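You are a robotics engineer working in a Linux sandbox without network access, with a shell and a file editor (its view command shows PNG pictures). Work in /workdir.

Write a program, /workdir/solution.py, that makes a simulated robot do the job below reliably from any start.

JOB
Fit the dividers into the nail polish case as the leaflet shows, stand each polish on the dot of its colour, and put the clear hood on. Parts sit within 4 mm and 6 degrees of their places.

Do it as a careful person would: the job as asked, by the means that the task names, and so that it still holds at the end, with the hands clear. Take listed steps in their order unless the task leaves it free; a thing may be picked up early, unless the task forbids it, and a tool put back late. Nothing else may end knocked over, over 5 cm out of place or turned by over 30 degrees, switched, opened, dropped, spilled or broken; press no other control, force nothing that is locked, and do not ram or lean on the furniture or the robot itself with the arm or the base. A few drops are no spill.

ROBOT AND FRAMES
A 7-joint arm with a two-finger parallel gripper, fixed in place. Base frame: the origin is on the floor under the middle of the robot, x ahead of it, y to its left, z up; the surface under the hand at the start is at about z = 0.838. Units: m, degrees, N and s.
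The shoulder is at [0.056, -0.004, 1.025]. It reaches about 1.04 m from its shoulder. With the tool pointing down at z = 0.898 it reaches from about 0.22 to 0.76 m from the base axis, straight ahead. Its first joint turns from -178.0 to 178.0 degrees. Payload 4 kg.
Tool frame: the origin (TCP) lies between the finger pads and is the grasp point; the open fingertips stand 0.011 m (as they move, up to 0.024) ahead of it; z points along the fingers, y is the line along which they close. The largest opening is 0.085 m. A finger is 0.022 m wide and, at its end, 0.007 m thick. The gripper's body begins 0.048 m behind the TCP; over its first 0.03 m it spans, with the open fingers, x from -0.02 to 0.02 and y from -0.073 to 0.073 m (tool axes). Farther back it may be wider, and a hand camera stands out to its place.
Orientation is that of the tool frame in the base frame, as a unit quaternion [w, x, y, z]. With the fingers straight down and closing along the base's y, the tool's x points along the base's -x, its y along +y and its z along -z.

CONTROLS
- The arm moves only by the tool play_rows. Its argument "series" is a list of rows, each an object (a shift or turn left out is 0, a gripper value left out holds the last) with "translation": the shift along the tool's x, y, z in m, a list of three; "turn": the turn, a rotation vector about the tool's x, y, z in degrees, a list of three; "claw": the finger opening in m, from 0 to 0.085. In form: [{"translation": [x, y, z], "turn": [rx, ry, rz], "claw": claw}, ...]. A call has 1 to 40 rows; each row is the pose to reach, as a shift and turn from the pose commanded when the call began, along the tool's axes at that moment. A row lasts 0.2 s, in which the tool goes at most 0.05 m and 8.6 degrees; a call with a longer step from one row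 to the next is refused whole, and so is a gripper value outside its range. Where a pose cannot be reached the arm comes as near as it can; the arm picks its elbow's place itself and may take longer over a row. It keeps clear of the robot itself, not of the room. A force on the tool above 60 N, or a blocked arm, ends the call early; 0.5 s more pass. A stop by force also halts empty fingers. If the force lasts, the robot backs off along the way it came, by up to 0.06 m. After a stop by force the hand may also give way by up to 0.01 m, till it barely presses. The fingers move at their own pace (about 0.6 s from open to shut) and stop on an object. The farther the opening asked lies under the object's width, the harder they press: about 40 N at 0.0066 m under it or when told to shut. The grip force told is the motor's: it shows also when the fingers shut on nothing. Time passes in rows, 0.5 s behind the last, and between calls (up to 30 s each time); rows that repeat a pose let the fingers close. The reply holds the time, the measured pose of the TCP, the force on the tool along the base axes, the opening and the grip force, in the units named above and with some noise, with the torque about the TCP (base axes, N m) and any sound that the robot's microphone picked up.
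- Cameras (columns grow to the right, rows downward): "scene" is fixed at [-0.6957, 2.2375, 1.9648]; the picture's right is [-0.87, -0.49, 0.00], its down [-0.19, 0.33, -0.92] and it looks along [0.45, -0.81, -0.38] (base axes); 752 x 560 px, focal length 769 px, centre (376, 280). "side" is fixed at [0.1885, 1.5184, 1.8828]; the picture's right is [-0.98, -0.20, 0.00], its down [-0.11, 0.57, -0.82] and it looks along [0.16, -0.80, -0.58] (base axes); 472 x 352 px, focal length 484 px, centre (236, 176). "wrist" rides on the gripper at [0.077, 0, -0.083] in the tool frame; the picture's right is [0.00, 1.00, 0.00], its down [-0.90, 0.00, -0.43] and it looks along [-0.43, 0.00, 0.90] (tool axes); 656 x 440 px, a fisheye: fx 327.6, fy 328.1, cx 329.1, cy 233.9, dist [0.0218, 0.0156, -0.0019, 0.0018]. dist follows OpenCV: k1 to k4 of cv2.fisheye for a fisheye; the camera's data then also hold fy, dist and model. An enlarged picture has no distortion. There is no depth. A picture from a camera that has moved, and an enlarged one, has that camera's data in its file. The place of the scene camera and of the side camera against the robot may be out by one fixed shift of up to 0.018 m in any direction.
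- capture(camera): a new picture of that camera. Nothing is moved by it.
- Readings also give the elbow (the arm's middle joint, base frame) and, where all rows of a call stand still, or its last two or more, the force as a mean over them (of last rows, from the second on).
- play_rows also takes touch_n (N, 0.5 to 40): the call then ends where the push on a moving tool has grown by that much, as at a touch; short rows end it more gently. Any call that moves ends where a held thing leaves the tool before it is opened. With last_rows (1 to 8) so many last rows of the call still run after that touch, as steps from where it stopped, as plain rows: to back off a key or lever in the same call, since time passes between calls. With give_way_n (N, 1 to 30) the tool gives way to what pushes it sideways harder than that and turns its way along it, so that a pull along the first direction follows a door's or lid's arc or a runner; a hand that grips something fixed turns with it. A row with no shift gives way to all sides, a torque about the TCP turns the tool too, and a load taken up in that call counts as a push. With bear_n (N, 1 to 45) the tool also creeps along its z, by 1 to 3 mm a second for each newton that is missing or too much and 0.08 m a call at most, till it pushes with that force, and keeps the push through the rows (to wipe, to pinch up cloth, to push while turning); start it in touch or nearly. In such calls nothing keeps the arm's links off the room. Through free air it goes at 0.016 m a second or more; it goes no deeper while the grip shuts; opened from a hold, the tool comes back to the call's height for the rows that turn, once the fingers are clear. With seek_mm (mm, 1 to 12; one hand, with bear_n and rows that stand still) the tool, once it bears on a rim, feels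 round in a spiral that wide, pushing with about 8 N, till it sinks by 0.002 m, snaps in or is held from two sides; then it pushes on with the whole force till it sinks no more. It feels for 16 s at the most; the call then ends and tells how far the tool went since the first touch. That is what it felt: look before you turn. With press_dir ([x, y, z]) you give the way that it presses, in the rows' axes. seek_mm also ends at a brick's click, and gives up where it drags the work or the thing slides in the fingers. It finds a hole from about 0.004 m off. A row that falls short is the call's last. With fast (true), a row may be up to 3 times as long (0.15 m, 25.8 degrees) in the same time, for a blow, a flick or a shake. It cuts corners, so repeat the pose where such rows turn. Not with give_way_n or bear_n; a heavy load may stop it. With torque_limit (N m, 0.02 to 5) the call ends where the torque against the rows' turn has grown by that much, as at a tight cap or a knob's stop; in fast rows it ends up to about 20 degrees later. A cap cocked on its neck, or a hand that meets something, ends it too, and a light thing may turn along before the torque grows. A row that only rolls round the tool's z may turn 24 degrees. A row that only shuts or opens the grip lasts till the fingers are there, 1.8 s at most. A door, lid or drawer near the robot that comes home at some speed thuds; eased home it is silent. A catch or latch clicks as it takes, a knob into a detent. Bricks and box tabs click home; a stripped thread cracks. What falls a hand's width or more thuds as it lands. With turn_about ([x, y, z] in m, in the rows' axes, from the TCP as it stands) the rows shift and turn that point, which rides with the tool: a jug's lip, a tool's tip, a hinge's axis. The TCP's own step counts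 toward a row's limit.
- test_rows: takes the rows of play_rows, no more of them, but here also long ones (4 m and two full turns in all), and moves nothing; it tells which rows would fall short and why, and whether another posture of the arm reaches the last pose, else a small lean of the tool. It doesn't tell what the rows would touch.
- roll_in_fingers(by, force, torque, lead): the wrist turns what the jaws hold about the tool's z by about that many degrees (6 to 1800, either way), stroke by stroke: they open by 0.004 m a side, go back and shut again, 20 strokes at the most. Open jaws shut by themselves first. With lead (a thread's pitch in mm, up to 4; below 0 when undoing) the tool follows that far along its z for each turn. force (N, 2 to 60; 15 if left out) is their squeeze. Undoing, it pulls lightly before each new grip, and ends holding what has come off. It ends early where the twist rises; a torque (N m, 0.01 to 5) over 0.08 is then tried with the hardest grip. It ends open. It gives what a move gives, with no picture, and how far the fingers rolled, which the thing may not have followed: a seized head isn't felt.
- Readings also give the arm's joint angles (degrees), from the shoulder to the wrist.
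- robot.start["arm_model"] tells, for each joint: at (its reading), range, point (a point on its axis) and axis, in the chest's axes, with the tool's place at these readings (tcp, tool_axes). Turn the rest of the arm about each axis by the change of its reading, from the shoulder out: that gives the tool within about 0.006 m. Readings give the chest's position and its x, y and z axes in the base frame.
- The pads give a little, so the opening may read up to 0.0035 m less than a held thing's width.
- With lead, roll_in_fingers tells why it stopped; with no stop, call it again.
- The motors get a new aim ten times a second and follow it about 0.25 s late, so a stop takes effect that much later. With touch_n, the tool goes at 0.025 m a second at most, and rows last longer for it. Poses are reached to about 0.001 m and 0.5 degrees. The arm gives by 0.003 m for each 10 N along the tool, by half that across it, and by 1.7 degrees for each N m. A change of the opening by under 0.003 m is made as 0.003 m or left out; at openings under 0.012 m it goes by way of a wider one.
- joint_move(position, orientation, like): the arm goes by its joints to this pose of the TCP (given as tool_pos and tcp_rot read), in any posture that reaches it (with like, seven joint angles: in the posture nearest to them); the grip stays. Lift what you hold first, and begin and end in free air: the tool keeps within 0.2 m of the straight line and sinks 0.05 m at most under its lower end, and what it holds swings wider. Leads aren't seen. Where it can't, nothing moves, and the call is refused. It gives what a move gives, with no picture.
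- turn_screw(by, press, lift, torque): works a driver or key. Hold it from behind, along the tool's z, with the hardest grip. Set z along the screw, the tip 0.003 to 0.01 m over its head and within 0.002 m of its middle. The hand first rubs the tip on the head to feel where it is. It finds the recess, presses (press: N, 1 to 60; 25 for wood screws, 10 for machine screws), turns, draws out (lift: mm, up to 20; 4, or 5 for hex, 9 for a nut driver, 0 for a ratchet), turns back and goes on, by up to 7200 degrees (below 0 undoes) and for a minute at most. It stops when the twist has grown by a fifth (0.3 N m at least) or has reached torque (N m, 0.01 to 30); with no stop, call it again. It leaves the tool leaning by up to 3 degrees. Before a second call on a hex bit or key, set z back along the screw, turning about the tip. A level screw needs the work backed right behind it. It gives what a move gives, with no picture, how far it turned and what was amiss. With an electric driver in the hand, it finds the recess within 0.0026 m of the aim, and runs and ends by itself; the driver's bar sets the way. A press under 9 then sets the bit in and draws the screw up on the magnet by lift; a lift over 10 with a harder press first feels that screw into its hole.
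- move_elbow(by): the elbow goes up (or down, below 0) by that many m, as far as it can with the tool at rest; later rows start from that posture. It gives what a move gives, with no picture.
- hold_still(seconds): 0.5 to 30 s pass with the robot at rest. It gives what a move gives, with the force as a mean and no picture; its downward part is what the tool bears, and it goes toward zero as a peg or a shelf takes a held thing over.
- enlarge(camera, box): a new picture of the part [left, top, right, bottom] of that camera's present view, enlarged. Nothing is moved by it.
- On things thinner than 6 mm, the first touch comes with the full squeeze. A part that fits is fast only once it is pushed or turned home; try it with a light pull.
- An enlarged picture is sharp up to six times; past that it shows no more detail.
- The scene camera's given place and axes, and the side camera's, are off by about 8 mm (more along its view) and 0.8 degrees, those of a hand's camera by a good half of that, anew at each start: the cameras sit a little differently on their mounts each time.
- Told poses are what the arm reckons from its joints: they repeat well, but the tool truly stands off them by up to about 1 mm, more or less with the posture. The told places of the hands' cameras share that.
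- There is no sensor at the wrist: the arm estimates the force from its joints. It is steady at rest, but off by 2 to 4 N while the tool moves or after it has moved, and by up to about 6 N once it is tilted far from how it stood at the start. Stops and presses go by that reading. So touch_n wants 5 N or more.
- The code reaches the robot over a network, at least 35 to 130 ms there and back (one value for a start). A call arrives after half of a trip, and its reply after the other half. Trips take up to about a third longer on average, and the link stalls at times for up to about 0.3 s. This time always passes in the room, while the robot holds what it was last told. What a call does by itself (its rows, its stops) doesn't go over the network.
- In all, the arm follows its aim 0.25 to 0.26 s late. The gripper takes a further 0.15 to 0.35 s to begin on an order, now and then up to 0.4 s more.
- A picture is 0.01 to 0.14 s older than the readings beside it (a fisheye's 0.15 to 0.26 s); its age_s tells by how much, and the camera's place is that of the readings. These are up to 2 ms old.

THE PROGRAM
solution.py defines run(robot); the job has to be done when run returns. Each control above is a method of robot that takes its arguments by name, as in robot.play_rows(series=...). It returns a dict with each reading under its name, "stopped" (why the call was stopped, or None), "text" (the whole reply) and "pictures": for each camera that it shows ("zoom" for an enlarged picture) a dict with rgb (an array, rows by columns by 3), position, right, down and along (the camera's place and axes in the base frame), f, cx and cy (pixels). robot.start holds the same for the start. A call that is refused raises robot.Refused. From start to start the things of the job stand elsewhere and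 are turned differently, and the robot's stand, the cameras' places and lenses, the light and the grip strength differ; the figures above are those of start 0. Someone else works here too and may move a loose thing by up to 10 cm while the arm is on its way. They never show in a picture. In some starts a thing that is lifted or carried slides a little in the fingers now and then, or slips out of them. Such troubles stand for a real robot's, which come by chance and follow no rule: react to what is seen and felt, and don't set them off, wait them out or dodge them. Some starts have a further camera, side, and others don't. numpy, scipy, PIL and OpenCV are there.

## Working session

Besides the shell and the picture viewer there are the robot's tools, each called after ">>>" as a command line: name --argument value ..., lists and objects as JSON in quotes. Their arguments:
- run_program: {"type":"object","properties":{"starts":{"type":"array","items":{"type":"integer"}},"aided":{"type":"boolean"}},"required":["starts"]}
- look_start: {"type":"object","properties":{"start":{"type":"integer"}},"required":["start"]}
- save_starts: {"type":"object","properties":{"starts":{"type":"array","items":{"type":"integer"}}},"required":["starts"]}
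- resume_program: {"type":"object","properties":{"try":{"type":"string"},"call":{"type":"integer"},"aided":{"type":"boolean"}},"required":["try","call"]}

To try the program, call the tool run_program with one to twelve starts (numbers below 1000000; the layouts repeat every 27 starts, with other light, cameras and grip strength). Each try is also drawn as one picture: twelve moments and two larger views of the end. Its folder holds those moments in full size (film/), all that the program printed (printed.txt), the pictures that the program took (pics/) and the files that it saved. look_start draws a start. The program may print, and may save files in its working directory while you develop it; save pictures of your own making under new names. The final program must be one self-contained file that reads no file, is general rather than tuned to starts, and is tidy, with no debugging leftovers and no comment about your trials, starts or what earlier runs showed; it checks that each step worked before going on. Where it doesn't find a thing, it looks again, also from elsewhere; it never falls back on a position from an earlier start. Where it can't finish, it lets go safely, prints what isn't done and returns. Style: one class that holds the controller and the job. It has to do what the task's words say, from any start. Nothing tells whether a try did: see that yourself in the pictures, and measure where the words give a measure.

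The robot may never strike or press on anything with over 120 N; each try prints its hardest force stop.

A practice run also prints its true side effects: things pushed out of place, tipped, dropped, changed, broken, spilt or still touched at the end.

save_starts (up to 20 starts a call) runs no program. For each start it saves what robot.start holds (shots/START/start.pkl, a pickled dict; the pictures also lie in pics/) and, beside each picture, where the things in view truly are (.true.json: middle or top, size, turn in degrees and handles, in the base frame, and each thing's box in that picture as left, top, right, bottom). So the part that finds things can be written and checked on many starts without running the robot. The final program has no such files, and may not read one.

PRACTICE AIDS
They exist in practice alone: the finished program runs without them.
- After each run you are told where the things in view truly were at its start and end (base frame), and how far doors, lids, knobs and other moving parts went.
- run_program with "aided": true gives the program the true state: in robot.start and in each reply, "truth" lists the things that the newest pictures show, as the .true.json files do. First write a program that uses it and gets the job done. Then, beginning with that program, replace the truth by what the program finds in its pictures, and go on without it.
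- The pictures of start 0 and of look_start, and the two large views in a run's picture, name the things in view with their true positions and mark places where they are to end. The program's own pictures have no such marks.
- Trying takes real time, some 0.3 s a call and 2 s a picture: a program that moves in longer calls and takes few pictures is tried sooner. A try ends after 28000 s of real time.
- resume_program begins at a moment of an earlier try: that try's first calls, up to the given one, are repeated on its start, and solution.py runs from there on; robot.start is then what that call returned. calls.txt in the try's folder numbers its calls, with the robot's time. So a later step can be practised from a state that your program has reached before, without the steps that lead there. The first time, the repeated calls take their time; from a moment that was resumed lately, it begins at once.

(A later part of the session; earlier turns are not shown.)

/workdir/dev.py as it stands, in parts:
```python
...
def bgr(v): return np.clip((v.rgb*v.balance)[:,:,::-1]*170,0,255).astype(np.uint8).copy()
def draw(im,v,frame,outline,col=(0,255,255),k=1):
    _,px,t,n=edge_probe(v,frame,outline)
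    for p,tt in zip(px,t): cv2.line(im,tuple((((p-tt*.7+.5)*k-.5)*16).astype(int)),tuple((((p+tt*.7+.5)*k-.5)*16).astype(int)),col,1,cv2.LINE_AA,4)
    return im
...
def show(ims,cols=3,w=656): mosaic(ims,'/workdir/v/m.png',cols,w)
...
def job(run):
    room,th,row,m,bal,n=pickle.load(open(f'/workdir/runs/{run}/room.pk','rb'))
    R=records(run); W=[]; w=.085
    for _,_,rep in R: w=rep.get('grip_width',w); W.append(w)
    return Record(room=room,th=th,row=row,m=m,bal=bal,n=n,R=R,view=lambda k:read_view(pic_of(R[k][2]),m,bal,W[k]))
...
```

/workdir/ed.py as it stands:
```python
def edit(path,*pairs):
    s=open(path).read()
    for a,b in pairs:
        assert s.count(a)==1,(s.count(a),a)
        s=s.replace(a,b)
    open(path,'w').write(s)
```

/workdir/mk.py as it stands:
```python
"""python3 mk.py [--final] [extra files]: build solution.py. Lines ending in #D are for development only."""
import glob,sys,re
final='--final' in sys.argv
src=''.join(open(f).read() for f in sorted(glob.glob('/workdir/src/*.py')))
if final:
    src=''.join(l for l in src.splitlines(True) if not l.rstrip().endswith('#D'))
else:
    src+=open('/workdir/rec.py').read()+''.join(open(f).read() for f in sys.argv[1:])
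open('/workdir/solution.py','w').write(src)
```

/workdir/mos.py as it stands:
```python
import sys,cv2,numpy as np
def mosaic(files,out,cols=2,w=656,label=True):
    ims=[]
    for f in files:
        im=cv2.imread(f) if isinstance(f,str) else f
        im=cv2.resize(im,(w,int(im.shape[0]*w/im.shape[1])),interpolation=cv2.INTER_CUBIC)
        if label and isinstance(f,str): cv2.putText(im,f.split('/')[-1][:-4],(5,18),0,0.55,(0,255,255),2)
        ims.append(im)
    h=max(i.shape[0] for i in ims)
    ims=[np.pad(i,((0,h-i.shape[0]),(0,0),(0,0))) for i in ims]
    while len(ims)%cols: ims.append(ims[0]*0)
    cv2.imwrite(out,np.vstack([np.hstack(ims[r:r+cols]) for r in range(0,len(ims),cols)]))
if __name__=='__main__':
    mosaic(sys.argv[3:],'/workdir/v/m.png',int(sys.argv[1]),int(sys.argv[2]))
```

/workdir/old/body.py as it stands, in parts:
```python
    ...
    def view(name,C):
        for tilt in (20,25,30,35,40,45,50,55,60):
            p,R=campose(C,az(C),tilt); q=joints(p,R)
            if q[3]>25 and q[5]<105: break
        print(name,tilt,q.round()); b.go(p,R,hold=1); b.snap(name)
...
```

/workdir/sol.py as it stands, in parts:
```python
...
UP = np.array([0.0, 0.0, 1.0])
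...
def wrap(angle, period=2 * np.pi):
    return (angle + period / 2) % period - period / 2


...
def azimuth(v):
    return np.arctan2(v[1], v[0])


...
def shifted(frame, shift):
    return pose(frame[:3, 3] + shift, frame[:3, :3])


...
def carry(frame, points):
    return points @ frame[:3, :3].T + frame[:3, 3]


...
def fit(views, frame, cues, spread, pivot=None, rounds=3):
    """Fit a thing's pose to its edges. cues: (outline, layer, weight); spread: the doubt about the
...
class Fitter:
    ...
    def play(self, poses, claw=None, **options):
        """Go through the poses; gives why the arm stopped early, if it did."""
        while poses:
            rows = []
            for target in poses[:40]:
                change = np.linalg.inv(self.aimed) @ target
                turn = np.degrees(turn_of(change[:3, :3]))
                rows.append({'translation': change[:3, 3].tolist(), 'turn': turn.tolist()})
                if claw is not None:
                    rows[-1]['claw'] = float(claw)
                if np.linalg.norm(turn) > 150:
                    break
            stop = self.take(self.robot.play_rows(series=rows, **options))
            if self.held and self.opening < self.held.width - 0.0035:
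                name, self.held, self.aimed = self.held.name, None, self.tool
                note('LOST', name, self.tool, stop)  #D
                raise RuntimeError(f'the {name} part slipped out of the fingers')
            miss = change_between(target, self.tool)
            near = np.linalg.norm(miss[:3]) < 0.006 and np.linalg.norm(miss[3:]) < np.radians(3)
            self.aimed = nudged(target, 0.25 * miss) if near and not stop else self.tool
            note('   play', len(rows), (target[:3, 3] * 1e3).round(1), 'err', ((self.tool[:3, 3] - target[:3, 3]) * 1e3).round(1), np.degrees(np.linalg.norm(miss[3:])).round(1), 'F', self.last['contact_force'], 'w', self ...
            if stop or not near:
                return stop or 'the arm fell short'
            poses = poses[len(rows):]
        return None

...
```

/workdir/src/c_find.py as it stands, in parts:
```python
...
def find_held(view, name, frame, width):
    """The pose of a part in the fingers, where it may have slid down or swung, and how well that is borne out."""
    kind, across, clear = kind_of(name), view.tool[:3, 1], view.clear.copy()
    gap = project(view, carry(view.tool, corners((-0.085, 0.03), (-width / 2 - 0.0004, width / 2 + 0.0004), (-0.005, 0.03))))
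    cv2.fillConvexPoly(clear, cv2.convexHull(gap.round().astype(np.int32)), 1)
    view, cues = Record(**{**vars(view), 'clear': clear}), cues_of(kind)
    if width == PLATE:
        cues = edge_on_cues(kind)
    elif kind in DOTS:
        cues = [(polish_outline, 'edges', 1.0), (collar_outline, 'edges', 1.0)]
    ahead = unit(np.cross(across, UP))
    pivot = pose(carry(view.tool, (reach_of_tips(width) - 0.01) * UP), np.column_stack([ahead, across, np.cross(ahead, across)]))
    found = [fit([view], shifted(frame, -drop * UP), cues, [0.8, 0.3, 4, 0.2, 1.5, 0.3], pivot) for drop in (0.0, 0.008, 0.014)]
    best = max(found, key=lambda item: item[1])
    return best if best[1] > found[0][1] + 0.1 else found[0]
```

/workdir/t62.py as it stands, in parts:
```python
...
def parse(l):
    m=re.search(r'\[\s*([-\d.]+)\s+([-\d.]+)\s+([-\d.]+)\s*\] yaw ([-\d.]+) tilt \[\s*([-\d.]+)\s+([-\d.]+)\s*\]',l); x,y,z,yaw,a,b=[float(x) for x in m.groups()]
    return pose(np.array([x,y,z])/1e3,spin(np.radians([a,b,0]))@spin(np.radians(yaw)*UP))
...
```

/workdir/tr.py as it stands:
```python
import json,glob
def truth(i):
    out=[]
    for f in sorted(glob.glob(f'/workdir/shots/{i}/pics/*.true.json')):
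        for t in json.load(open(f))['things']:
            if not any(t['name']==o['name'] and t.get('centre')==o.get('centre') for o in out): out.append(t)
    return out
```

```bash
cd /workdir && cat > t66.py <<'E'
from t62 import *
J=job('020_start114'); ims=[]; L=open('runs/020_start114/log.txt').read().splitlines()
for k in range(329,378):
    r=J.R[k][2]; T=[t for t in r.get('truth',[]) if t['name']=='clear hood']
    if T and J.R[k][0] in('enlarge',) or 331<k<337: print(k,J.R[k][0],r.get('tool_pos'),r.get('grip_width'),T and (T[0]['centre'],T[0]['yaw'],T[0].get('tilt')))
for l in L:
    m=re.match(r'\[(\d+)\] in hand hood',l)
    if m and int(m.group(1)) in (337,344,372):
        v=J.view(int(m.group(1))); f=parse(l); ims.append(draw(draw(bgr(v),v,f,hood_outline),v,f,knob_outline))
show(ims,3,620)
print([l for l in L if 'PLAN hood' in l])
E
python3 t66.py; grep -h "in hand hood" runs/02*/log.txt | awk '{print $5}' | sort -n | tr '\n' ' '
```

```text
330 enlarge None None ([0.603, -0.027, 0.89], -42.0, 0)
332 play_rows [0.6022, -0.0277, 0.9466] 0.0384 ([0.603, -0.027, 0.89], -42.0, 0)
333 play_rows [0.6022, -0.0277, 0.9468] 0.0236 ([0.603, -0.027, 0.89], -42.0, 0)
334 play_rows [0.6025, -0.0279, 0.9671] 0.0236 ([0.603, -0.027, 0.91], -42.0, 0)
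335 play_rows [0.6023, -0.028, 1.0366] 0.0236 ([0.603, -0.027, 0.98], -42.0, 0)
336 play_rows [0.4655, 0.3998, 1.0484] 0.0236 ([0.463, 0.399, 0.991], -48.0, 1)
337 enlarge None None ([0.463, 0.399, 0.991], -48.0, 1)
338 enlarge None None ([0.464, 0.399, 0.991], -48.0, 1)
344 enlarge None None ([0.467, 0.4, 0.992], -48.0, 1)
345 enlarge None None ([0.467, 0.4, 0.992], -48.0, 1)
351 enlarge None None ([0.467, 0.399, 0.992], -48.0, 1)
352 enlarge None None ([0.467, 0.399, 0.992], -48.0, 1)
358 enlarge None None ([0.465, 0.401, 0.992], -48.0, 1)
359 enlarge None None ([0.465, 0.401, 0.992], -48.0, 1)
365 enlarge None None ([0.465, 0.4, 0.992], -48.0, 1)
366 enlarge None None ([0.465, 0.4, 0.992], -48.0, 1)
372 enlarge None None ([0.465, 0.401, 0.992], -48.0, 0)
373 enlarge None None ([0.465, 0.401, 0.992], -48.0, 0)
['[123] PLAN hood [601.7 -27.1 838. ] yaw 137.5 tilt [0. 0.] m21.6 e3.00 w24 lean 10>10 q7 -10>6 [0.   0.   0.09]', '[328] PLAN hood seat m23.9 e2.70 w24 lean 0>0 q7 20>-29 [0.   0.   0.09]']
0.3545 0.3659 0.3891 0.3899 0.3979 0.3988 0.3992 0.4057 0.4096 0.4143 0.418 0.4228 0.425 0.4443 0.4701 0.475 0.4805 0.5033 0.5086 0.5805 0.6231 0.6329 0.6425 0.6535 0.6552 0.6618 0.6626 0.664 0.6674 0.6677 0.6682 0.6691 0.6703 0.6713 0.6761 0.6799 0.6966 0.6967 0.6987 0.7006 0.7078 0.7088 0.7165 0.724 0.726 0.7261 0.7268 0.7275 0.7287 0.7309 0.7324 0.7329 0.7382 0.7406 0.7411 0.7435 0.7513 0.752 0.7555 0.7569 0.7596 0.7622 0.7669 0.769 0.786 0.7885 0.7957 0.798 0.8041 0.8262 0.8395 0.8472 
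```

View /workdir/v/m.png

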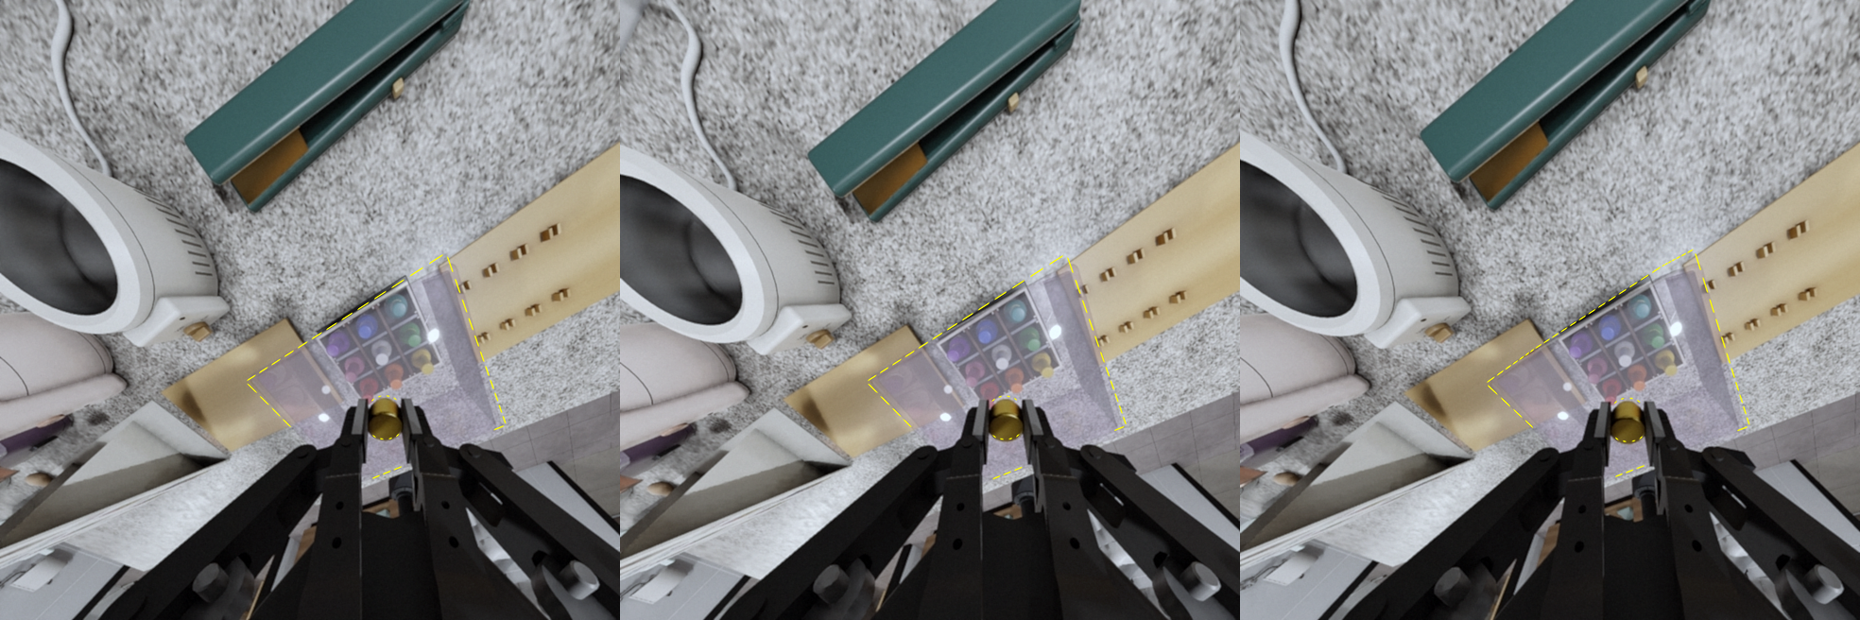

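```bash
cd /workdir && python3 - <<'E'
from ed import edit
edit('src/c_find.py',
("""    found = [fit([view], shifted(frame, -drop * UP), cues, [0.8, 0.3, 4, 0.2, 1.5, 0.3], pivot) for drop in (0.0, 0.008, 0.014)]
""","""    spread = [0.8, 0.3, 4, 0.2, 1.5, 3 if name == 'hood' else 0.3]
    found = [fit([view], shifted(frame, -drop * UP), cues, spread, pivot) for drop in (0.0, 0.008, 0.014)]
"""))
E
cat > t67.py <<'E'
from t62 import *
rows=[]
for path in sorted(glob.glob('runs/02[056]_*/log.txt')):
    run=path.split('/')[1]; L=open(path).read().splitlines()
    ls=[l for l in L if re.match(r'\[(\d+)\] in hand hood',l)]
    if not ls: continue
    J=job(run)
    for l in ls[:3]:
        k=int(l[1:].split(']')[0]); s0=float(l.split()[4]); v=J.view(k); f=parse(l); T=[t for t in J.R[k][2]['truth'] if t['name']=='clear hood'][0]
        g,s=find_held(v,'hood',f,.024)
        e=lambda f:(wrap(np.degrees(azimuth(f[:3,0]))-T['yaw'],180),*((carry(f,.052*UP)-T['centre'])*1e3))
        rows.append((s0,s,*e(f),*e(g)))
        if s0<.6 or s<.6 or abs(e(g)[0])>1: print(run[4:],k,'%.2f>%.2f'%(s0,s),np.round(e(f),1),np.round(e(g),1),flush=True)
rows=np.array(rows); print(len(rows),rows.mean(0).round(2),rows.std(0).round(2))
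E
OMP_NUM_THREADS=1 python3 t67.py
```

```text
start114 132 0.50>0.50 [-0.3  0.3 -0.5 -1.2] [-0.2 -0.5 -0.5  0.8]
start114 337 0.35>0.56 [3.2 1.2 0.3 0.1] [0.3 0.8 0.1 0.4]
start114 344 0.41>0.58 [ 2.3  1.   0.1 -1. ] [-0.6  0.7 -0.1  0.2]
start99 126 0.47>0.66 [ 0.9 -0.1  0.4  1.1] [-0.2 -0.3  0.2  1.6]
start145 551 0.40>0.59 [-1.  -2.5 -3.5 -2.3] [ 0.2 -2.5 -3.4 -3.5]
start155 129 0.58>0.63 [-0.2 -0.3 -1.4  0.3] [ 0.2  0.2 -1.2  0.6]
start157 575 0.37>0.44 [ 0.3 -3.3  1.   0.8] [-2.2 -2.6  0.6  2.4]
start157 578 0.39>0.38 [ 0.2 -3.   1.2  1.3] [ 0.3 -3.1  1.3  1.3]
start171 759 0.42>0.71 [-3.  -0.2 -0.1  0.4] [-0.5  0.1 -0.2  0.6]
start171 766 0.39>0.68 [-3.  -0.4  0.7 -0.5] [-0.7 -2.6  0.6  1.1]
43 [ 0.66  0.7  -0.06 -0.15 -0.09  0.69 -0.11 -0.21 -0.11  0.92] [0.14 0.09 0.95 0.97 0.77 0.96 0.45 0.97 0.74 0.98]
```

```bash
cd /workdir && python3 - <<'E'
from ed import edit
edit('src/c_find.py',
("""    spread = [0.8, 0.3, 4, 0.2, 1.5, 3 if name == 'hood' else 0.3]
""","""    spread = [0.8, 0.3, 4, 0.2, 3, 3] if name == 'hood' else [0.8, 0.3, 4, 0.2, 1.5, 0.3]
"""))
E
OMP_NUM_THREADS=1 python3 t67.py
```

```text
start114 132 0.50>0.48 [-0.3  0.3 -0.5 -1.2] [-0.2 -0.5 -0.5  0.8]
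start114 337 0.35>0.58 [3.2 1.2 0.3 0.1] [ 0.1  0.5 -0.   0.6]
start114 344 0.41>0.57 [ 2.3  1.   0.1 -1. ] [-0.5  0.8 -0.1  0.1]
start99 126 0.47>0.66 [ 0.9 -0.1  0.4  1.1] [-0.2 -0.3  0.2  1.6]
start145 551 0.40>0.72 [-1.  -2.5 -3.5 -2.3] [ 0.1 -0.2 -0.9  0.6]
start155 129 0.58>0.63 [-0.2 -0.3 -1.4  0.3] [ 0.2  0.2 -1.2  0.7]
start157 575 0.37>0.43 [ 0.3 -3.3  1.   0.8] [-1.8 -1.9  0.2  1.8]
start157 578 0.39>0.44 [ 0.2 -3.   1.2  1.3] [-1.2 -1.6  0.4  1.5]
start171 759 0.42>0.64 [-3.  -0.2 -0.1  0.4] [-0.5 -2.3 -0.2  2.3]
start171 766 0.39>0.67 [-3.  -0.4  0.7 -0.5] [-0.6 -2.5  0.6  1.4]
43 [ 0.66  0.7  -0.06 -0.15 -0.09  0.69 -0.13 -0.17 -0.09  1.05] [0.14 0.09 0.95 0.97 0.77 0.96 0.42 0.82 0.52 0.71]
```

```bash
cd /workdir && python3 mk.py && cp solution.py v/sol_027.py && python3 -c "import solution"
```

```text
(no output)
```

>>> run_program --starts '[172,173,174,175,177,179,180,181]' --aided true

```text
start 172: the program ran to its end; ended at 687 s after 356 calls; force stops 0; side effects: none; picture: runs/027_start172/film.png
truly, at the start (base frame, m): nail polish case middle [0.459, 0.389, 0.861], turned -45.0 degrees; long grey divider middle [0.564, 0.276, 0.863], turned 32.0 degrees; short brown divider middle [0.604, 0.211, 0.863], turned 32.0 degrees; long grey divider middle [0.584, 0.244, 0.863], turned 32.0 degrees; short brown divider middle [0.624, 0.179, 0.863], turned 32.0 degrees; blue nail polish middle [0.316, 0.637, 0.882], turned -54.0 degrees; yellow nail polish middle [0.215, 0.545, 0.882], turned -134.0 degrees; pink nail polish middle [0.226, 0.719, 0.882], turned -16.0 degrees; teal nail polish middle [0.391, 0.554, 0.882], turned 77.0 degrees; red nail polish middle [0.351, 0.439, 0.882], turned 75.0 degrees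; white nail polish middle [0.277, 0.526, 0.882], turned 102.0 degrees; purple nail polish middle [0.262, 0.6, 0.882], turned 18.0 degrees; orange nail polish middle [0.371, 0.492, 0.882], turned -45.0 degrees; green nail polish middle [0.322, 0.559, 0.882], turned 142.0 degrees; clear hood middle [0.677, 0.094, 0.898], turned -58.0 degrees; divider board middle [0.636, 0.16, 0.848], turned -58.0 degrees
truly, at the end (base frame, m): nail polish case middle [0.46, 0.389, 0.861], turned -45.0 degrees; long grey divider middle [0.474, 0.403, 0.867], turned -45.0 degrees; short brown divider middle [0.475, 0.373, 0.867], turned 45.0 degrees; long grey divider middle [0.445, 0.374, 0.867], turned -45.0 degrees; short brown divider middle [0.443, 0.406, 0.867], turned 45.0 degrees; blue nail polish middle [0.489, 0.417, 0.886], turned -83.0 degrees; yellow nail polish middle [0.464, 0.329, 0.886], turned -163.0 degrees; pink nail polish middle [0.424, 0.421, 0.886], turned -136.0 degrees; teal nail polish middle [0.521, 0.385, 0.886], turned 107.0 degrees; red nail polish middle [0.399, 0.394, 0.886], turned 61.0 degrees; white nail polish middle [0.46, 0.39, 0.886], turned 73.0 degrees; purple nail polish middle [0.455, 0.451, 0.886], turned 19.0 degrees; orange nail polish middle [0.431, 0.361, 0.886], turned -59.0 degrees; green nail polish middle [0.491, 0.356, 0.886], turned 97.0 degrees; clear hood middle [0.461, 0.389, 0.902], turned -45.0 degrees; straightener jaw middle [0.651, 0.48, 0.886], turned to 8.0 degrees (shut 0.0, open 8.0)
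truly, parts that move: wax warmer dial turns from 0 (shut) to 180 (open) degrees: 0 at the start, 0 to 0 on the way, 0 at the end; straightener jaw turns from 0 (shut) to 8 (open) degrees: 8 at the start, 8 to 8 on the way, 8 at the end; steamer nozzle turns from 0 (shut) to 30 (open) degrees: -0 at the start, -0 to -0 on the way, -0 at the end; make-up mirror head turns from 0 (shut) to 25 (open) degrees: 0 at the start, 0 to 0 on the way, 0 at the end; facial steamer power button slides from 0 (shut) to 2 (open) mm: -0 at the start, -0 to -0 on the way, -0 at the end
The case is assembled.

start 173: the program ran to its end; ended at 831 s after 419 calls; force stops 0; side effects: none; picture: runs/027_start173/film.png
truly, at the start (base frame, m): nail polish case middle [0.389, 0.46, 0.861], turned -45.0 degrees; long grey divider middle [0.478, 0.329, 0.863], turned 51.0 degrees; short brown divider middle [0.536, 0.281, 0.863], turned 51.0 degrees; long grey divider middle [0.507, 0.305, 0.863], turned 51.0 degrees; short brown divider middle [0.566, 0.257, 0.863], turned 51.0 degrees; blue nail polish middle [0.003, 0.647, 0.852], turned 132.0 degrees; yellow nail polish middle [0.242, 0.525, 0.882], turned 40.0 degrees; pink nail polish middle [0.149, 0.596, 0.882], turned -141.0 degrees; teal nail polish middle [0.116, 0.652, 0.882], turned -57.0 degrees; red nail polish middle [0.255, 0.586, 0.882], turned -129.0 degrees; white nail polish middle [0.281, 0.641, 0.882], turned -115.0 degrees; purple nail polish middle [0.257, 0.696, 0.882], turned 131.0 degrees; orange nail polish middle [0.329, 0.576, 0.882], turned -135.0 degrees; green nail polish middle [0.151, 0.728, 0.882], turned 165.0 degrees; clear hood middle [0.643, 0.193, 0.898], turned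 -39.0 degrees; divider board middle [0.583, 0.243, 0.848], turned -39.0 degrees
truly, at the end (base frame, m): nail polish case middle [0.389, 0.46, 0.861], turned -45.0 degrees; long grey divider middle [0.403, 0.474, 0.867], turned 135.0 degrees; short brown divider middle [0.405, 0.443, 0.867], turned 45.0 degrees; long grey divider middle [0.374, 0.446, 0.867], turned 135.0 degrees; short brown divider middle [0.373, 0.476, 0.867], turned 45.0 degrees; blue nail polish middle [0.417, 0.487, 0.886], turned -68.0 degrees; yellow nail polish middle [0.393, 0.399, 0.886], turned 10.0 degrees; pink nail polish middle [0.357, 0.494, 0.886], turned -171.0 degrees; teal nail polish middle [0.449, 0.456, 0.886], turned -72.0 degrees; red nail polish middle [0.328, 0.465, 0.886], turned -144.0 degrees; white nail polish middle [0.389, 0.461, 0.886], turned -177.0 degrees; purple nail polish middle [0.386, 0.52, 0.886], turned 30.0 degrees; orange nail polish middle [0.361, 0.432, 0.886], turned -179.0 degrees; green nail polish middle [0.422, 0.428, 0.886], turned 180.0 degrees; clear hood middle [0.389, 0.46, 0.902], turned -45.0 degrees; straightener jaw middle [0.58, 0.551, 0.886], turned to 8.0 degrees (shut 0.0, open 8.0)
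truly, parts that move: wax warmer dial turns from 0 (shut) to 180 (open) degrees: 0 at the start, 0 to 0 on the way, 0 at the end; straightener jaw turns from 0 (shut) to 8 (open) degrees: 8 at the start, 8 to 8 on the way, 8 at the end; steamer nozzle turns from 0 (shut) to 30 (open) degrees: -0 at the start, -0 to -0 on the way, -0 at the end; make-up mirror head turns from 0 (shut) to 25 (open) degrees: 0 at the start, 0 to 0 on the way, 0 at the end; nail drawer slides from 0 (shut) to 360 (open) mm: 0 at the start, 0 to 0 on the way, 0 at the end
Trouble: the fingers missed the hood part
The case is assembled.

start 174: the program ran to its end; ended at 757 s after 362 calls; force stops 0; side effects: none; picture: runs/027_start174/film.png
truly, at the start (base frame, m): nail polish case middle [0.524, -0.012, 0.861], turned -91.0 degrees; long grey divider middle [0.61, -0.182, 0.863], turned 4.0 degrees; short brown divider middle [0.616, -0.257, 0.863], turned 4.0 degrees; long grey divider middle [0.613, -0.22, 0.863], turned 4.0 degrees; short brown divider middle [0.619, -0.295, 0.863], turned 4.0 degrees; blue nail polish middle [0.629, 0.184, 0.882], turned -161.0 degrees; yellow nail polish middle [0.491, 0.388, 0.882], turned -118.0 degrees; pink nail polish middle [0.636, 0.262, 0.882], turned 38.0 degrees; teal nail polish middle [0.536, 0.289, 0.882], turned 9.0 degrees; red nail polish middle [0.562, 0.153, 0.882], turned 30.0 degrees; white nail polish middle [0.564, 0.345, 0.882], turned -120.0 degrees; purple nail polish middle [0.559, 0.209, 0.882], turned 99.0 degrees; orange nail polish middle [0.398, 0.209, 0.852], turned -91.0 degrees; green nail polish middle [0.615, 0.345, 0.882], turned -90.0 degrees; clear hood middle [0.627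, -0.395, 0.898], turned -86.0 degrees
truly, at the end (base frame, m): nail polish case middle [0.524, -0.012, 0.861], turned -91.0 degrees; long grey divider middle [0.544, -0.012, 0.867], turned -91.0 degrees; short brown divider middle [0.525, 0.012, 0.867], turned -1.0 degrees; long grey divider middle [0.505, -0.011, 0.867], turned -91.0 degrees; short brown divider middle [0.525, -0.035, 0.867], turned -1.0 degrees; blue nail polish middle [0.565, -0.013, 0.886], turned -87.0 degrees; yellow nail polish middle [0.483, -0.057, 0.886], turned -44.0 degrees; pink nail polish middle [0.525, 0.035, 0.886], turned -82.0 degrees; teal nail polish middle [0.564, -0.057, 0.886], turned -23.0 degrees; red nail polish middle [0.485, 0.035, 0.886], turned 29.0 degrees; white nail polish middle [0.525, -0.012, 0.886], turned -75.0 degrees; purple nail polish middle [0.566, 0.033, 0.886], turned 98.0 degrees; orange nail polish middle [0.484, -0.01, 0.886], turned -4.0 degrees; green nail polish middle [0.523, -0.058, 0.886], turned 0.0 degrees; clear hood middle [0.524, -0.011, 0.902], turned -91.0 degrees; straightener jaw middle [0.75, -0.071, 0.886], turned to 8.0 degrees (shut 0.0, open 8.0)
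truly, parts that move: wax warmer dial turns from 0 (shut) to 180 (open) degrees: 0 at the start, 0 to 0 on the way, 0 at the end; straightener jaw turns from 0 (shut) to 8 (open) degrees: 8 at the start, 8 to 8 on the way, 8 at the end; steamer nozzle turns from 0 (shut) to 30 (open) degrees: -0 at the start, -0 to -0 on the way, -0 at the end; make-up mirror head turns from 0 (shut) to 25 (open) degrees: 0 at the start, 0 to 0 on the way, 0 at the end; hair straightener switch slides from 0 (shut) to 10 (open) mm: 0 at the start, 0 to 0 on the way, 0 at the end; nail drawer slides from 0 (shut) to 360 (open) mm: 0 at the start, 0 to 0 on the way, 0 at the end
The case is assembled.

start 175: the program ran to its end; ended at 1370 s after 650 calls; force stops 0; side effects: none; picture: runs/027_start175/film.png
truly, at the start (base frame, m): nail polish case middle [0.492, -0.012, 0.861], turned 6.0 degrees; long grey divider middle [0.549, -0.139, 0.863], turned -5.0 degrees; short brown divider middle [0.542, -0.214, 0.863], turned -5.0 degrees; long grey divider middle [0.545, -0.177, 0.863], turned -5.0 degrees; short brown divider middle [0.539, -0.252, 0.863], turned -5.0 degrees; blue nail polish middle [0.542, 0.208, 0.882], turned 45.0 degrees; yellow nail polish middle [0.486, 0.362, 0.882], turned -21.0 degrees; pink nail polish middle [0.536, 0.116, 0.882], turned 80.0 degrees; teal nail polish middle [0.464, 0.146, 0.882], turned -36.0 degrees; red nail polish middle [0.602, 0.239, 0.882], turned 29.0 degrees; white nail polish middle [0.575, 0.38, 0.882], turned -27.0 degrees; purple nail polish middle [0.54, 0.296, 0.882], turned -86.0 degrees; orange nail polish middle [0.612, 0.17, 0.882], turned -128.0 degrees; green nail polish middle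 [0.593, 0.33, 0.882], turned -86.0 degrees; clear hood middle [0.53, -0.352, 0.898], turned -95.0 degrees; polish board middle [0.54, 0.236, 0.842], turned -86.0 degrees
truly, at the end (base frame, m): nail polish case middle [0.492, -0.012, 0.861], turned 6.0 degrees; long grey divider middle [0.49, 0.008, 0.867], turned 7.0 degrees; short brown divider middle [0.515, -0.009, 0.867], turned -84.0 degrees; long grey divider middle [0.495, -0.032, 0.867], turned 7.0 degrees; short brown divider middle [0.469, -0.014, 0.867], turned -83.0 degrees; blue nail polish middle [0.488, 0.028, 0.886], turned 22.0 degrees; yellow nail polish middle [0.486, 0.362, 0.882], turned -21.0 degrees; pink nail polish middle [0.536, 0.116, 0.882], turned 80.0 degrees; teal nail polish middle [0.534, 0.034, 0.886], turned -44.0 degrees; red nail polish middle [0.602, 0.239, 0.882], turned 29.0 degrees; white nail polish middle [0.571, 0.423, 0.853], turned 5.0 degrees; purple nail polish middle [0.442, 0.023, 0.886], turned -109.0 degrees; orange nail polish middle [0.612, 0.17, 0.882], turned -128.0 degrees; green nail polish middle [0.538, -0.006, 0.886], turned -64.0 degrees; clear hood middle [0.347, -0.316, 0.89], turned -95.0 degrees; perfume bottle middle [0.864, -0.135, 1.288], turned -88.0 degrees
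truly, parts that move: wax warmer dial turns from 0 (shut) to 180 (open) degrees: 0 at the start, 0 to 0 on the way, 0 at the end; steamer nozzle turns from 0 (shut) to 30 (open) degrees: -0 at the start, -0 to -0 on the way, -0 at the end; make-up mirror head turns from 0 (shut) to 25 (open) degrees: 0 at the start, 0 to 0 on the way, 0 at the end; straightener jaw turns from 0 (shut) to 8 (open) degrees: 8 at the start, 8 to 8 on the way, 8 at the end; facial steamer power button slides from 0 (shut) to 2 (open) mm: -0 at the start, -0 to -0 on the way, -0 at the end
Trouble: the white part slipped out of the fingers
Trouble: the white part is not in sight
Trouble: the white part is not in sight
Trouble: the white part is not in sight
Trouble: the white part is not in sight
Not done: white, pink, yellow, orange, red, hood

start 177: the program ran to its end; ended at 878 s after 436 calls; force stops 0; side effects: none; picture: runs/027_start177/film.png
truly, at the start (base frame, m): nail polish case middle [0.55, 0.0, 0.861], turned -90.0 degrees; long grey divider middle [0.532, -0.15, 0.863], turned 1.0 degrees; short brown divider middle [0.533, -0.226, 0.863], turned 1.0 degrees; long grey divider middle [0.533, -0.188, 0.863], turned 1.0 degrees; short brown divider middle [0.534, -0.264, 0.863], turned 1.0 degrees; blue nail polish middle [0.404, 0.303, 0.852], turned -90.0 degrees; yellow nail polish middle [0.402, 0.153, 0.852], turned 90.0 degrees; pink nail polish middle [0.566, 0.128, 0.882], turned -110.0 degrees; teal nail polish middle [0.632, 0.138, 0.882], turned 52.0 degrees; red nail polish middle [0.568, 0.193, 0.882], turned -154.0 degrees; white nail polish middle [0.546, 0.272, 0.882], turned 72.0 degrees; purple nail polish middle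 [0.614, 0.378, 0.882], turned -167.0 degrees; orange nail polish middle [0.54, 0.368, 0.882], turned -92.0 degrees; green nail polish middle [0.626, 0.298, 0.882], turned 173.0 degrees; clear hood middle [0.536, -0.364, 0.898], turned -89.0 degrees; divider board middle [0.534, -0.286, 0.848], turned -89.0 degrees
truly, at the end (base frame, m): nail polish case middle [0.55, 0.0, 0.861], turned -90.0 degrees; long grey divider middle [0.57, 0.0, 0.867], turned 90.0 degrees; short brown divider middle [0.551, -0.023, 0.867], turned 0.0 degrees; long grey divider middle [0.53, 0.0, 0.867], turned -90.0 degrees; short brown divider middle [0.55, 0.023, 0.867], turned 0.0 degrees; blue nail polish middle [0.59, 0.0, 0.886], turned -48.0 degrees; yellow nail polish middle [0.522, 0.092, 0.853], turned -87.0 degrees; pink nail polish middle [0.55, 0.046, 0.886], turned -124.0 degrees; teal nail polish middle [0.59, -0.046, 0.886], turned -68.0 degrees; red nail polish middle [0.568, 0.193, 0.882], turned -154.0 degrees; white nail polish middle [0.551, -0.001, 0.886], turned 12.0 degrees; purple nail polish middle [0.591, 0.048, 0.886], turned -2.0 degrees; orange nail polish middle [0.54, 0.368, 0.882], turned -92.0 degrees; green nail polish middle [0.549, -0.045, 0.886], turned 82.0 degrees; clear hood middle [0.324, -0.384, 0.89], turned -89.0 degrees; divider board middle [0.534, -0.286, 0.848], turned -89.0 degrees
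truly, parts that move: wax warmer dial turns from 0 (shut) to 180 (open) degrees: 0 at the start, 0 to 0 on the way, 0 at the end; straightener jaw turns from 0 (shut) to 8 (open) degrees: 8 at the start, 8 to 8 on the way, 8 at the end; steamer nozzle turns from 0 (shut) to 30 (open) degrees: -0 at the start, -0 to -0 on the way, -0 at the end; make-up mirror head turns from 0 (shut) to 25 (open) degrees: 0 at the start, 0 to 0 on the way, 0 at the end; nail drawer slides from 0 (shut) to 360 (open) mm: 0 at the start, 0 to 0 on the way, 0 at the end
Trouble: the yellow part slipped out of the fingers
Trouble: the hand has no room to take the yellow part
Trouble: the hand has no room to take the yellow part
Trouble: the hand has no room to take the yellow part
Trouble: the hand has no room to take the yellow part
Not done: yellow, orange, red, hood

start 179: the program ran to its end; ended at 765 s after 361 calls; force stops 0; side effects: none; picture: runs/027_start179/film.png
truly, at the start (base frame, m): nail polish case middle [0.441, 0.36, 0.861], turned -51.0 degrees; long grey divider middle [0.536, 0.276, 0.863], turned 48.0 degrees; short brown divider middle [0.593, 0.225, 0.863], turned 48.0 degrees; long grey divider middle [0.565, 0.25, 0.863], turned 48.0 degrees; short brown divider middle [0.621, 0.199, 0.863], turned 48.0 degrees; blue nail polish middle [0.163, 0.594, 0.882], turned -167.0 degrees; yellow nail polish middle [0.297, 0.588, 0.882], turned -88.0 degrees; pink nail polish middle [0.236, 0.534, 0.882], turned 164.0 degrees; teal nail polish middle [0.329, 0.431, 0.882], turned 58.0 degrees; red nail polish middle [0.339, 0.536, 0.882], turned -18.0 degrees; white nail polish middle [0.216, 0.691, 0.882], turned 151.0 degrees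; purple nail polish middle [0.256, 0.486, 0.882], turned 30.0 degrees; orange nail polish middle [0.377, 0.494, 0.882], turned 80.0 degrees; green nail polish middle [0.331, 0.694, 0.852], turned 129.0 degrees; clear hood middle [0.695, 0.132, 0.898], turned -42.0 degrees; divider board middle [0.637, 0.184, 0.848], turned -42.0 degrees
truly, at the end (base frame, m): nail polish case middle [0.441, 0.36, 0.861], turned -51.0 degrees; long grey divider middle [0.457, 0.372, 0.867], turned 129.0 degrees; short brown divider middle [0.456, 0.342, 0.867], turned -141.0 degrees; long grey divider middle [0.426, 0.347, 0.867], turned 129.0 degrees; short brown divider middle [0.427, 0.378, 0.867], turned -142.0 degrees; blue nail polish middle [0.474, 0.386, 0.886], turned -68.0 degrees; yellow nail polish middle [0.438, 0.299, 0.886], turned -155.0 degrees; pink nail polish middle [0.412, 0.395, 0.886], turned 98.0 degrees; teal nail polish middle [0.5, 0.348, 0.886], turned -53.0 degrees; red nail polish middle [0.38, 0.371, 0.886], turned -85.0 degrees; white nail polish middle [0.44, 0.36, 0.886], turned 25.0 degrees; purple nail polish middle [0.444, 0.421, 0.886], turned 84.0 degrees; orange nail polish middle [0.409, 0.335, 0.886], turned -2.0 degrees; green nail polish middle [0.47, 0.324, 0.886], turned 113.0 degrees; clear hood middle [0.442, 0.36, 0.902], turned -52.0 degrees; straightener jaw middle [0.651, 0.48, 0.886], turned to 8.0 degrees (shut 0.0, open 8.0)
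truly, parts that move: wax warmer dial turns from 0 (shut) to 180 (open) degrees: 0 at the start, 0 to 0 on the way, 0 at the end; straightener jaw turns from 0 (shut) to 8 (open) degrees: 8 at the start, 8 to 8 on the way, 8 at the end; steamer nozzle turns from 0 (shut) to 30 (open) degrees: -0 at the start, -0 to -0 on the way, -0 at the end; make-up mirror head turns from 0 (shut) to 25 (open) degrees: 0 at the start, 0 to 0 on the way, 0 at the end; nail drawer slides from 0 (shut) to 360 (open) mm: 0 at the start, 0 to 0 on the way, 0 at the end; facial steamer power button slides from 0 (shut) to 2 (open) mm: -0 at the start, -0 to -0 on the way, -0 at the end
The case is assembled.

start 180: the program ran to its end; ended at 694 s after 341 calls; force stops 0; side effects: none; picture: runs/027_start180/film.png
truly, at the start (base frame, m): nail polish case middle [0.542, -0.185, 0.861], turned -98.0 degrees; long grey divider middle [0.651, -0.337, 0.863], turned -2.0 degrees; short brown divider middle [0.648, -0.413, 0.863], turned -2.0 degrees; long grey divider middle [0.649, -0.375, 0.863], turned -2.0 degrees; short brown divider middle [0.646, -0.451, 0.863], turned -2.0 degrees; blue nail polish middle [0.466, 0.215, 0.852], turned -86.0 degrees; yellow nail polish middle [0.559, 0.042, 0.882], turned -86.0 degrees; pink nail polish middle [0.675, -0.025, 0.882], turned -131.0 degrees; teal nail polish middle [0.454, 0.096, 0.852], turned 91.0 degrees; red nail polish middle [0.682, 0.06, 0.882], turned 175.0 degrees; white nail polish middle [0.618, 0.062, 0.882], turned -106.0 degrees; purple nail polish middle [0.584, 0.119, 0.882], turned 172.0 degrees; orange nail polish middle [0.682, 0.11, 0.882], turned -2.0 degrees; green nail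 polish middle [0.645, 0.214, 0.882], turned 136.0 degrees; clear hood middle [0.643, -0.551, 0.898], turned -92.0 degrees
truly, at the end (base frame, m): nail polish case middle [0.542, -0.185, 0.861], turned -98.0 degrees; long grey divider middle [0.562, -0.188, 0.867], turned -98.0 degrees; short brown divider middle [0.539, -0.208, 0.867], turned -8.0 degrees; long grey divider middle [0.522, -0.182, 0.867], turned -98.0 degrees; short brown divider middle [0.546, -0.163, 0.867], turned -8.0 degrees; blue nail polish middle [0.582, -0.191, 0.886], turned 48.0 degrees; yellow nail polish middle [0.496, -0.224, 0.886], turned -110.0 degrees; pink nail polish middle [0.549, -0.139, 0.886], turned -69.0 degrees; teal nail polish middle [0.576, -0.237, 0.886], turned 99.0 degrees; red nail polish middle [0.511, -0.133, 0.886], turned 16.0 degrees; white nail polish middle [0.542, -0.185, 0.886], turned -145.0 degrees; purple nail polish middle [0.589, -0.145, 0.886], turned 148.0 degrees; orange nail polish middle [0.504, -0.178, 0.886], turned -115.0 degrees; green nail polish middle [0.537, -0.231, 0.886], turned -127.0 degrees; clear hood middle [0.542, -0.186, 0.902], turned -99.0 degrees; straightener jaw middle [0.8, -0.221, 0.886], turned to 8.0 degrees (shut 0.0, open 8.0)
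truly, parts that move: straightener jaw turns from 0 (shut) to 8 (open) degrees: 8 at the start, 8 to 8 on the way, 8 at the end; steamer nozzle turns from 0 (shut) to 30 (open) degrees: -0 at the start, -0 to -0 on the way, -0 at the end; hair straightener switch slides from 0 (shut) to 10 (open) mm: 0 at the start, 0 to 0 on the way, 0 at the end; make-up mirror head turns from 0 (shut) to 25 (open) degrees: 0 at the start, 0 to 0 on the way, 0 at the end; nail drawer slides from 0 (shut) to 360 (open) mm: 0 at the start, 0 to 0 on the way, 0 at the end; facial steamer power button slides from 0 (shut) to 2 (open) mm: -0 at the start, -0 to -0 on the way, -0 at the end; wax warmer dial turns from 0 (shut) to 180 (open) degrees: 0 at the start, 0 to 0 on the way, 0 at the end
The case is assembled.

start 181: the program ran to its end; ended at 720 s after 361 calls; force stops 0; side effects: none; picture: runs/027_start181/film.png
truly, at the start (base frame, m): nail polish case middle [0.442, 0.384, 0.861], turned -49.0 degrees; long grey divider middle [0.547, 0.292, 0.863], turned 43.0 degrees; short brown divider middle [0.599, 0.237, 0.863], turned 43.0 degrees; long grey divider middle [0.573, 0.265, 0.863], turned 43.0 degrees; short brown divider middle [0.625, 0.209, 0.863], turned 43.0 degrees; blue nail polish middle [0.306, 0.646, 0.882], turned 108.0 degrees; yellow nail polish middle [0.423, 0.542, 0.882], turned -16.0 degrees; pink nail polish middle [0.278, 0.579, 0.882], turned -133.0 degrees; teal nail polish middle [0.136, 0.609, 0.882], turned 140.0 degrees; red nail polish middle [0.196, 0.645, 0.882], turned -115.0 degrees; white nail polish middle [0.152, 0.492, 0.852], turned 138.0 degrees; purple nail polish middle [0.346, 0.534, 0.882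], turned -143.0 degrees; orange nail polish middle [0.271, 0.378, 0.852], turned -49.0 degrees; green nail polish middle [0.276, 0.496, 0.882], turned 26.0 degrees; clear hood middle [0.694, 0.137, 0.898], turned -47.0 degrees; polish board middle [0.28, 0.571, 0.842], turned -44.0 degrees
truly, at the end (base frame, m): nail polish case middle [0.442, 0.384, 0.861], turned -48.0 degrees; long grey divider middle [0.457, 0.398, 0.867], turned 132.0 degrees; short brown divider middle [0.457, 0.368, 0.867], turned 42.0 degrees; long grey divider middle [0.427, 0.372, 0.867], turned 132.0 degrees; short brown divider middle [0.427, 0.402, 0.867], turned 42.0 degrees; blue nail polish middle [0.472, 0.411, 0.886], turned 45.0 degrees; yellow nail polish middle [0.442, 0.324, 0.886], turned -110.0 degrees; pink nail polish middle [0.411, 0.419, 0.886], turned -165.0 degrees; teal nail polish middle [0.502, 0.377, 0.886], turned -133.0 degrees; red nail polish middle [0.381, 0.393, 0.886], turned -43.0 degrees; white nail polish middle [0.44, 0.386, 0.886], turned -146.0 degrees; purple nail polish middle [0.442, 0.445, 0.886], turned -177.0 degrees; orange nail polish middle [0.412, 0.358, 0.886], turned 158.0 degrees; green nail polish middle [0.472, 0.351, 0.886], turned 10.0 degrees; clear hood middle [0.443, 0.385, 0.902], turned -48.0 degrees; straightener jaw middle [0.651, 0.48, 0.886], turned to 8.0 degrees (shut 0.0, open 8.0)
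truly, parts that move: wax warmer dial turns from 0 (shut) to 180 (open) degrees: 0 at the start, 0 to 0 on the way, 0 at the end; straightener jaw turns from 0 (shut) to 8 (open) degrees: 8 at the start, 8 to 8 on the way, 8 at the end; steamer nozzle turns from 0 (shut) to 30 (open) degrees: -0 at the start, -0 to -0 on the way, -0 at the end; make-up mirror head turns from 0 (shut) to 25 (open) degrees: 0 at the start, 0 to 0 on the way, 0 at the end; nail drawer slides from 0 (shut) to 360 (open) mm: 0 at the start, 0 to 0 on the way, 0 at the end
The case is assembled.
```

```bash
cd /workdir; grep -E "white|TROUBLE|inspected" runs/027_start175/log.txt | awk '/slipped/{f=1} f' | sed 's/ tilt \[[^]]*\]//; s/array//g' | cut -c1-170 | head -24; grep -B7 "missed" runs/027_start173/log.txt | cut -c1-200
```

```text
[232] TROUBLE the white part slipped out of the fingers 
[273] candidate white 0.1095 [230.9 149.6 854.1] yaw 172.2
[279]   inspected 0.0008 [208.7 127.7 843.5] yaw 0.0
[279] candidate white 0.1038 [ 714.8 -581.7  859. ] yaw 4.8
[285]   inspected 0.0239 [ 718.7 -553.2  855.8] yaw 48.4
[285] candidate white 0.0814 [ 268.8 -263.1  857.3] yaw -170.8
[291]   inspected 0.0429 [ 278.3 -290.6  855.1] yaw -177.7
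[291] candidate white 0.0773 [230.3 178.8 856.5] yaw 8.0
[297]   inspected 0.0065 [210.7 224.2 858.5] yaw 86.1
[297] candidate white 0.0691 [573.1 401.1 844. ] yaw 0.0
[304]   inspected 0.0918 [573.1 401.4 843.2] yaw 0.4
[304] candidate white 0.0539 [ 465.9 -516.8  857.7] yaw -10.0
[310]   inspected 0.0256 [ 472.3 -481.3  839.4] yaw 0.0
[316]   inspected 0.3428 [535.8 117.5 846.6] yaw 0.0
[316] stray white [(0.01, ([0.558, 0.479, 0.851])), (0.1, ([ 0.494, -0.011,  0.85 ])), (0.05, ([ 0.66 , -0.517,  0.86 ]))]
[322] near white [ 0.494 -0.011  0.867] 0.0801 [493.8 -13.3 855.1] yaw 6.8
[328] near white [ 0.492 -0.011  0.85 ] 0.0555 [485.2 -11.3 849.2] yaw 3.9
[335] near white [ 0.585 -0.172  0.838] 0.0839 [555.6 -75.8 903.1] yaw 98.3
[335] TROUBLE the white part is not in sight 
[375] candidate white 0.1476 [ 272.9 -264.1  857. ] yaw -178.5
[381]   inspected 0.0221 [ 276.2 -292.1  860.3] yaw -179.1
[381] candidate white 0.1424 [ 317.4 -390.1  852.5] yaw -102.2
[387]   inspected 0.0142 [ 331.3 -394.3  854.6] yaw -89.7
[387] candidate white 0.109 [230.8 148.5 854. ] yaw 172.2
[325]   route 1.0 12
[326]    play 13 [ 476.3   71.  1036.8] err [ 0.1  0.3 -0.2] 0.3 F [0.6, 2.6, -1.0] w 0.0645 0.1 q [-10  18 -27  88   9  75  18]  
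[327] again hood 0.7154 1.0 d[-0.1 -0.3  0.1] r[-0.  -0.  -0.1] [476.6  71.3 838.2] yaw 141.0 tilt [ 0. -0.]
[328]    play 3 [ 476.6   71.2 1018.8] err [-0.4  0.1 -1.1] 0.2 F [-0.3, 1.0, -0.1] w 0.0384 0.0 q [-10  20 -27  90   9  72  18]  
[329]    play 15 [476.6  71.2 946.8] err [-0.2 -0.  -0.4] 0.2 F [0.5, 0.2, 0.0] w 0.0384 0.1 q [ -9  24 -26  99  12  60  15]  
[330]    play 3 [476.5  71.2 946.7] err [-0.1 -0.  -0.1] 0.2 F [0.3, -0.1, -0.2] w 0.0164 0.1 q [ -9  23 -26  99  12  60  15]  
[331]    play 3 [476.5  71.2 946.7] err [-0.1 -0.  -0.1] 0.2 F [0.2, -0.2, -0.2] w 0.0384 0.0 q [ -9  23 -26  99  12  60  15]  
[331] TROUBLE the fingers missed the hood part 
```

```bash
cd /workdir && cat > t68.py <<'E'
from dev import *
J=job('027_start173')
for k in range(326,334):
    r=J.R[k][2]; print(k,J.R[k][0],r.get('grip_width'),r.get('grip_force'),[(t['centre'],t['yaw']) for t in r.get('truth',[]) if t['name']=='clear hood'], (r.get('text') or '')[-200:].replace('\n',' ') if k==330 else '')
ims=[bgr(J.view(327)),bgr(J.view(332))]
J=job('027_start175')
for k in (299,301,303,304):
    if J.R[k][0]=='enlarge': ims.append(bgr(J.view(k)))
for k in range(297,305):
    if J.R[k][0]=='enlarge' and k not in (299,301,303,304): ims.append(bgr(J.view(k)))
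show(ims,3,600)
E
python3 t68.py
```

```text
326 play_rows 0.0645 0.1 [([0.477, 0.072, 0.89], -39.0)] 
327 enlarge None None [([0.477, 0.072, 0.89], -39.0)] 
328 play_rows 0.0384 0.0 [([0.477, 0.072, 0.89], -39.0)] 
329 play_rows 0.0384 0.1 [([0.493, 0.007, 0.89], -38.0)] 
330 play_rows 0.0164 0.1 [([0.493, 0.007, 0.89], -38.0)] .2] elbow: [0.2221, -0.0311, 1.412] joints allow a turn about the tool's z of: [270.0, -210.0] chest position: [-0.0002, 0.0001, 1.0248] chest axes: [[1.0, 0.0, 0.0], [0.0, 1.0, 0.0], [0.0, 0.0, 1.0]]
331 play_rows 0.0384 0.0 [([0.493, 0.007, 0.89], -38.0)] 
332 capture None None [([0.493, 0.007, 0.89], -38.0)] 
333 play_rows 0.0384 0.0 [([0.493, 0.007, 0.89], -38.0)] 
```

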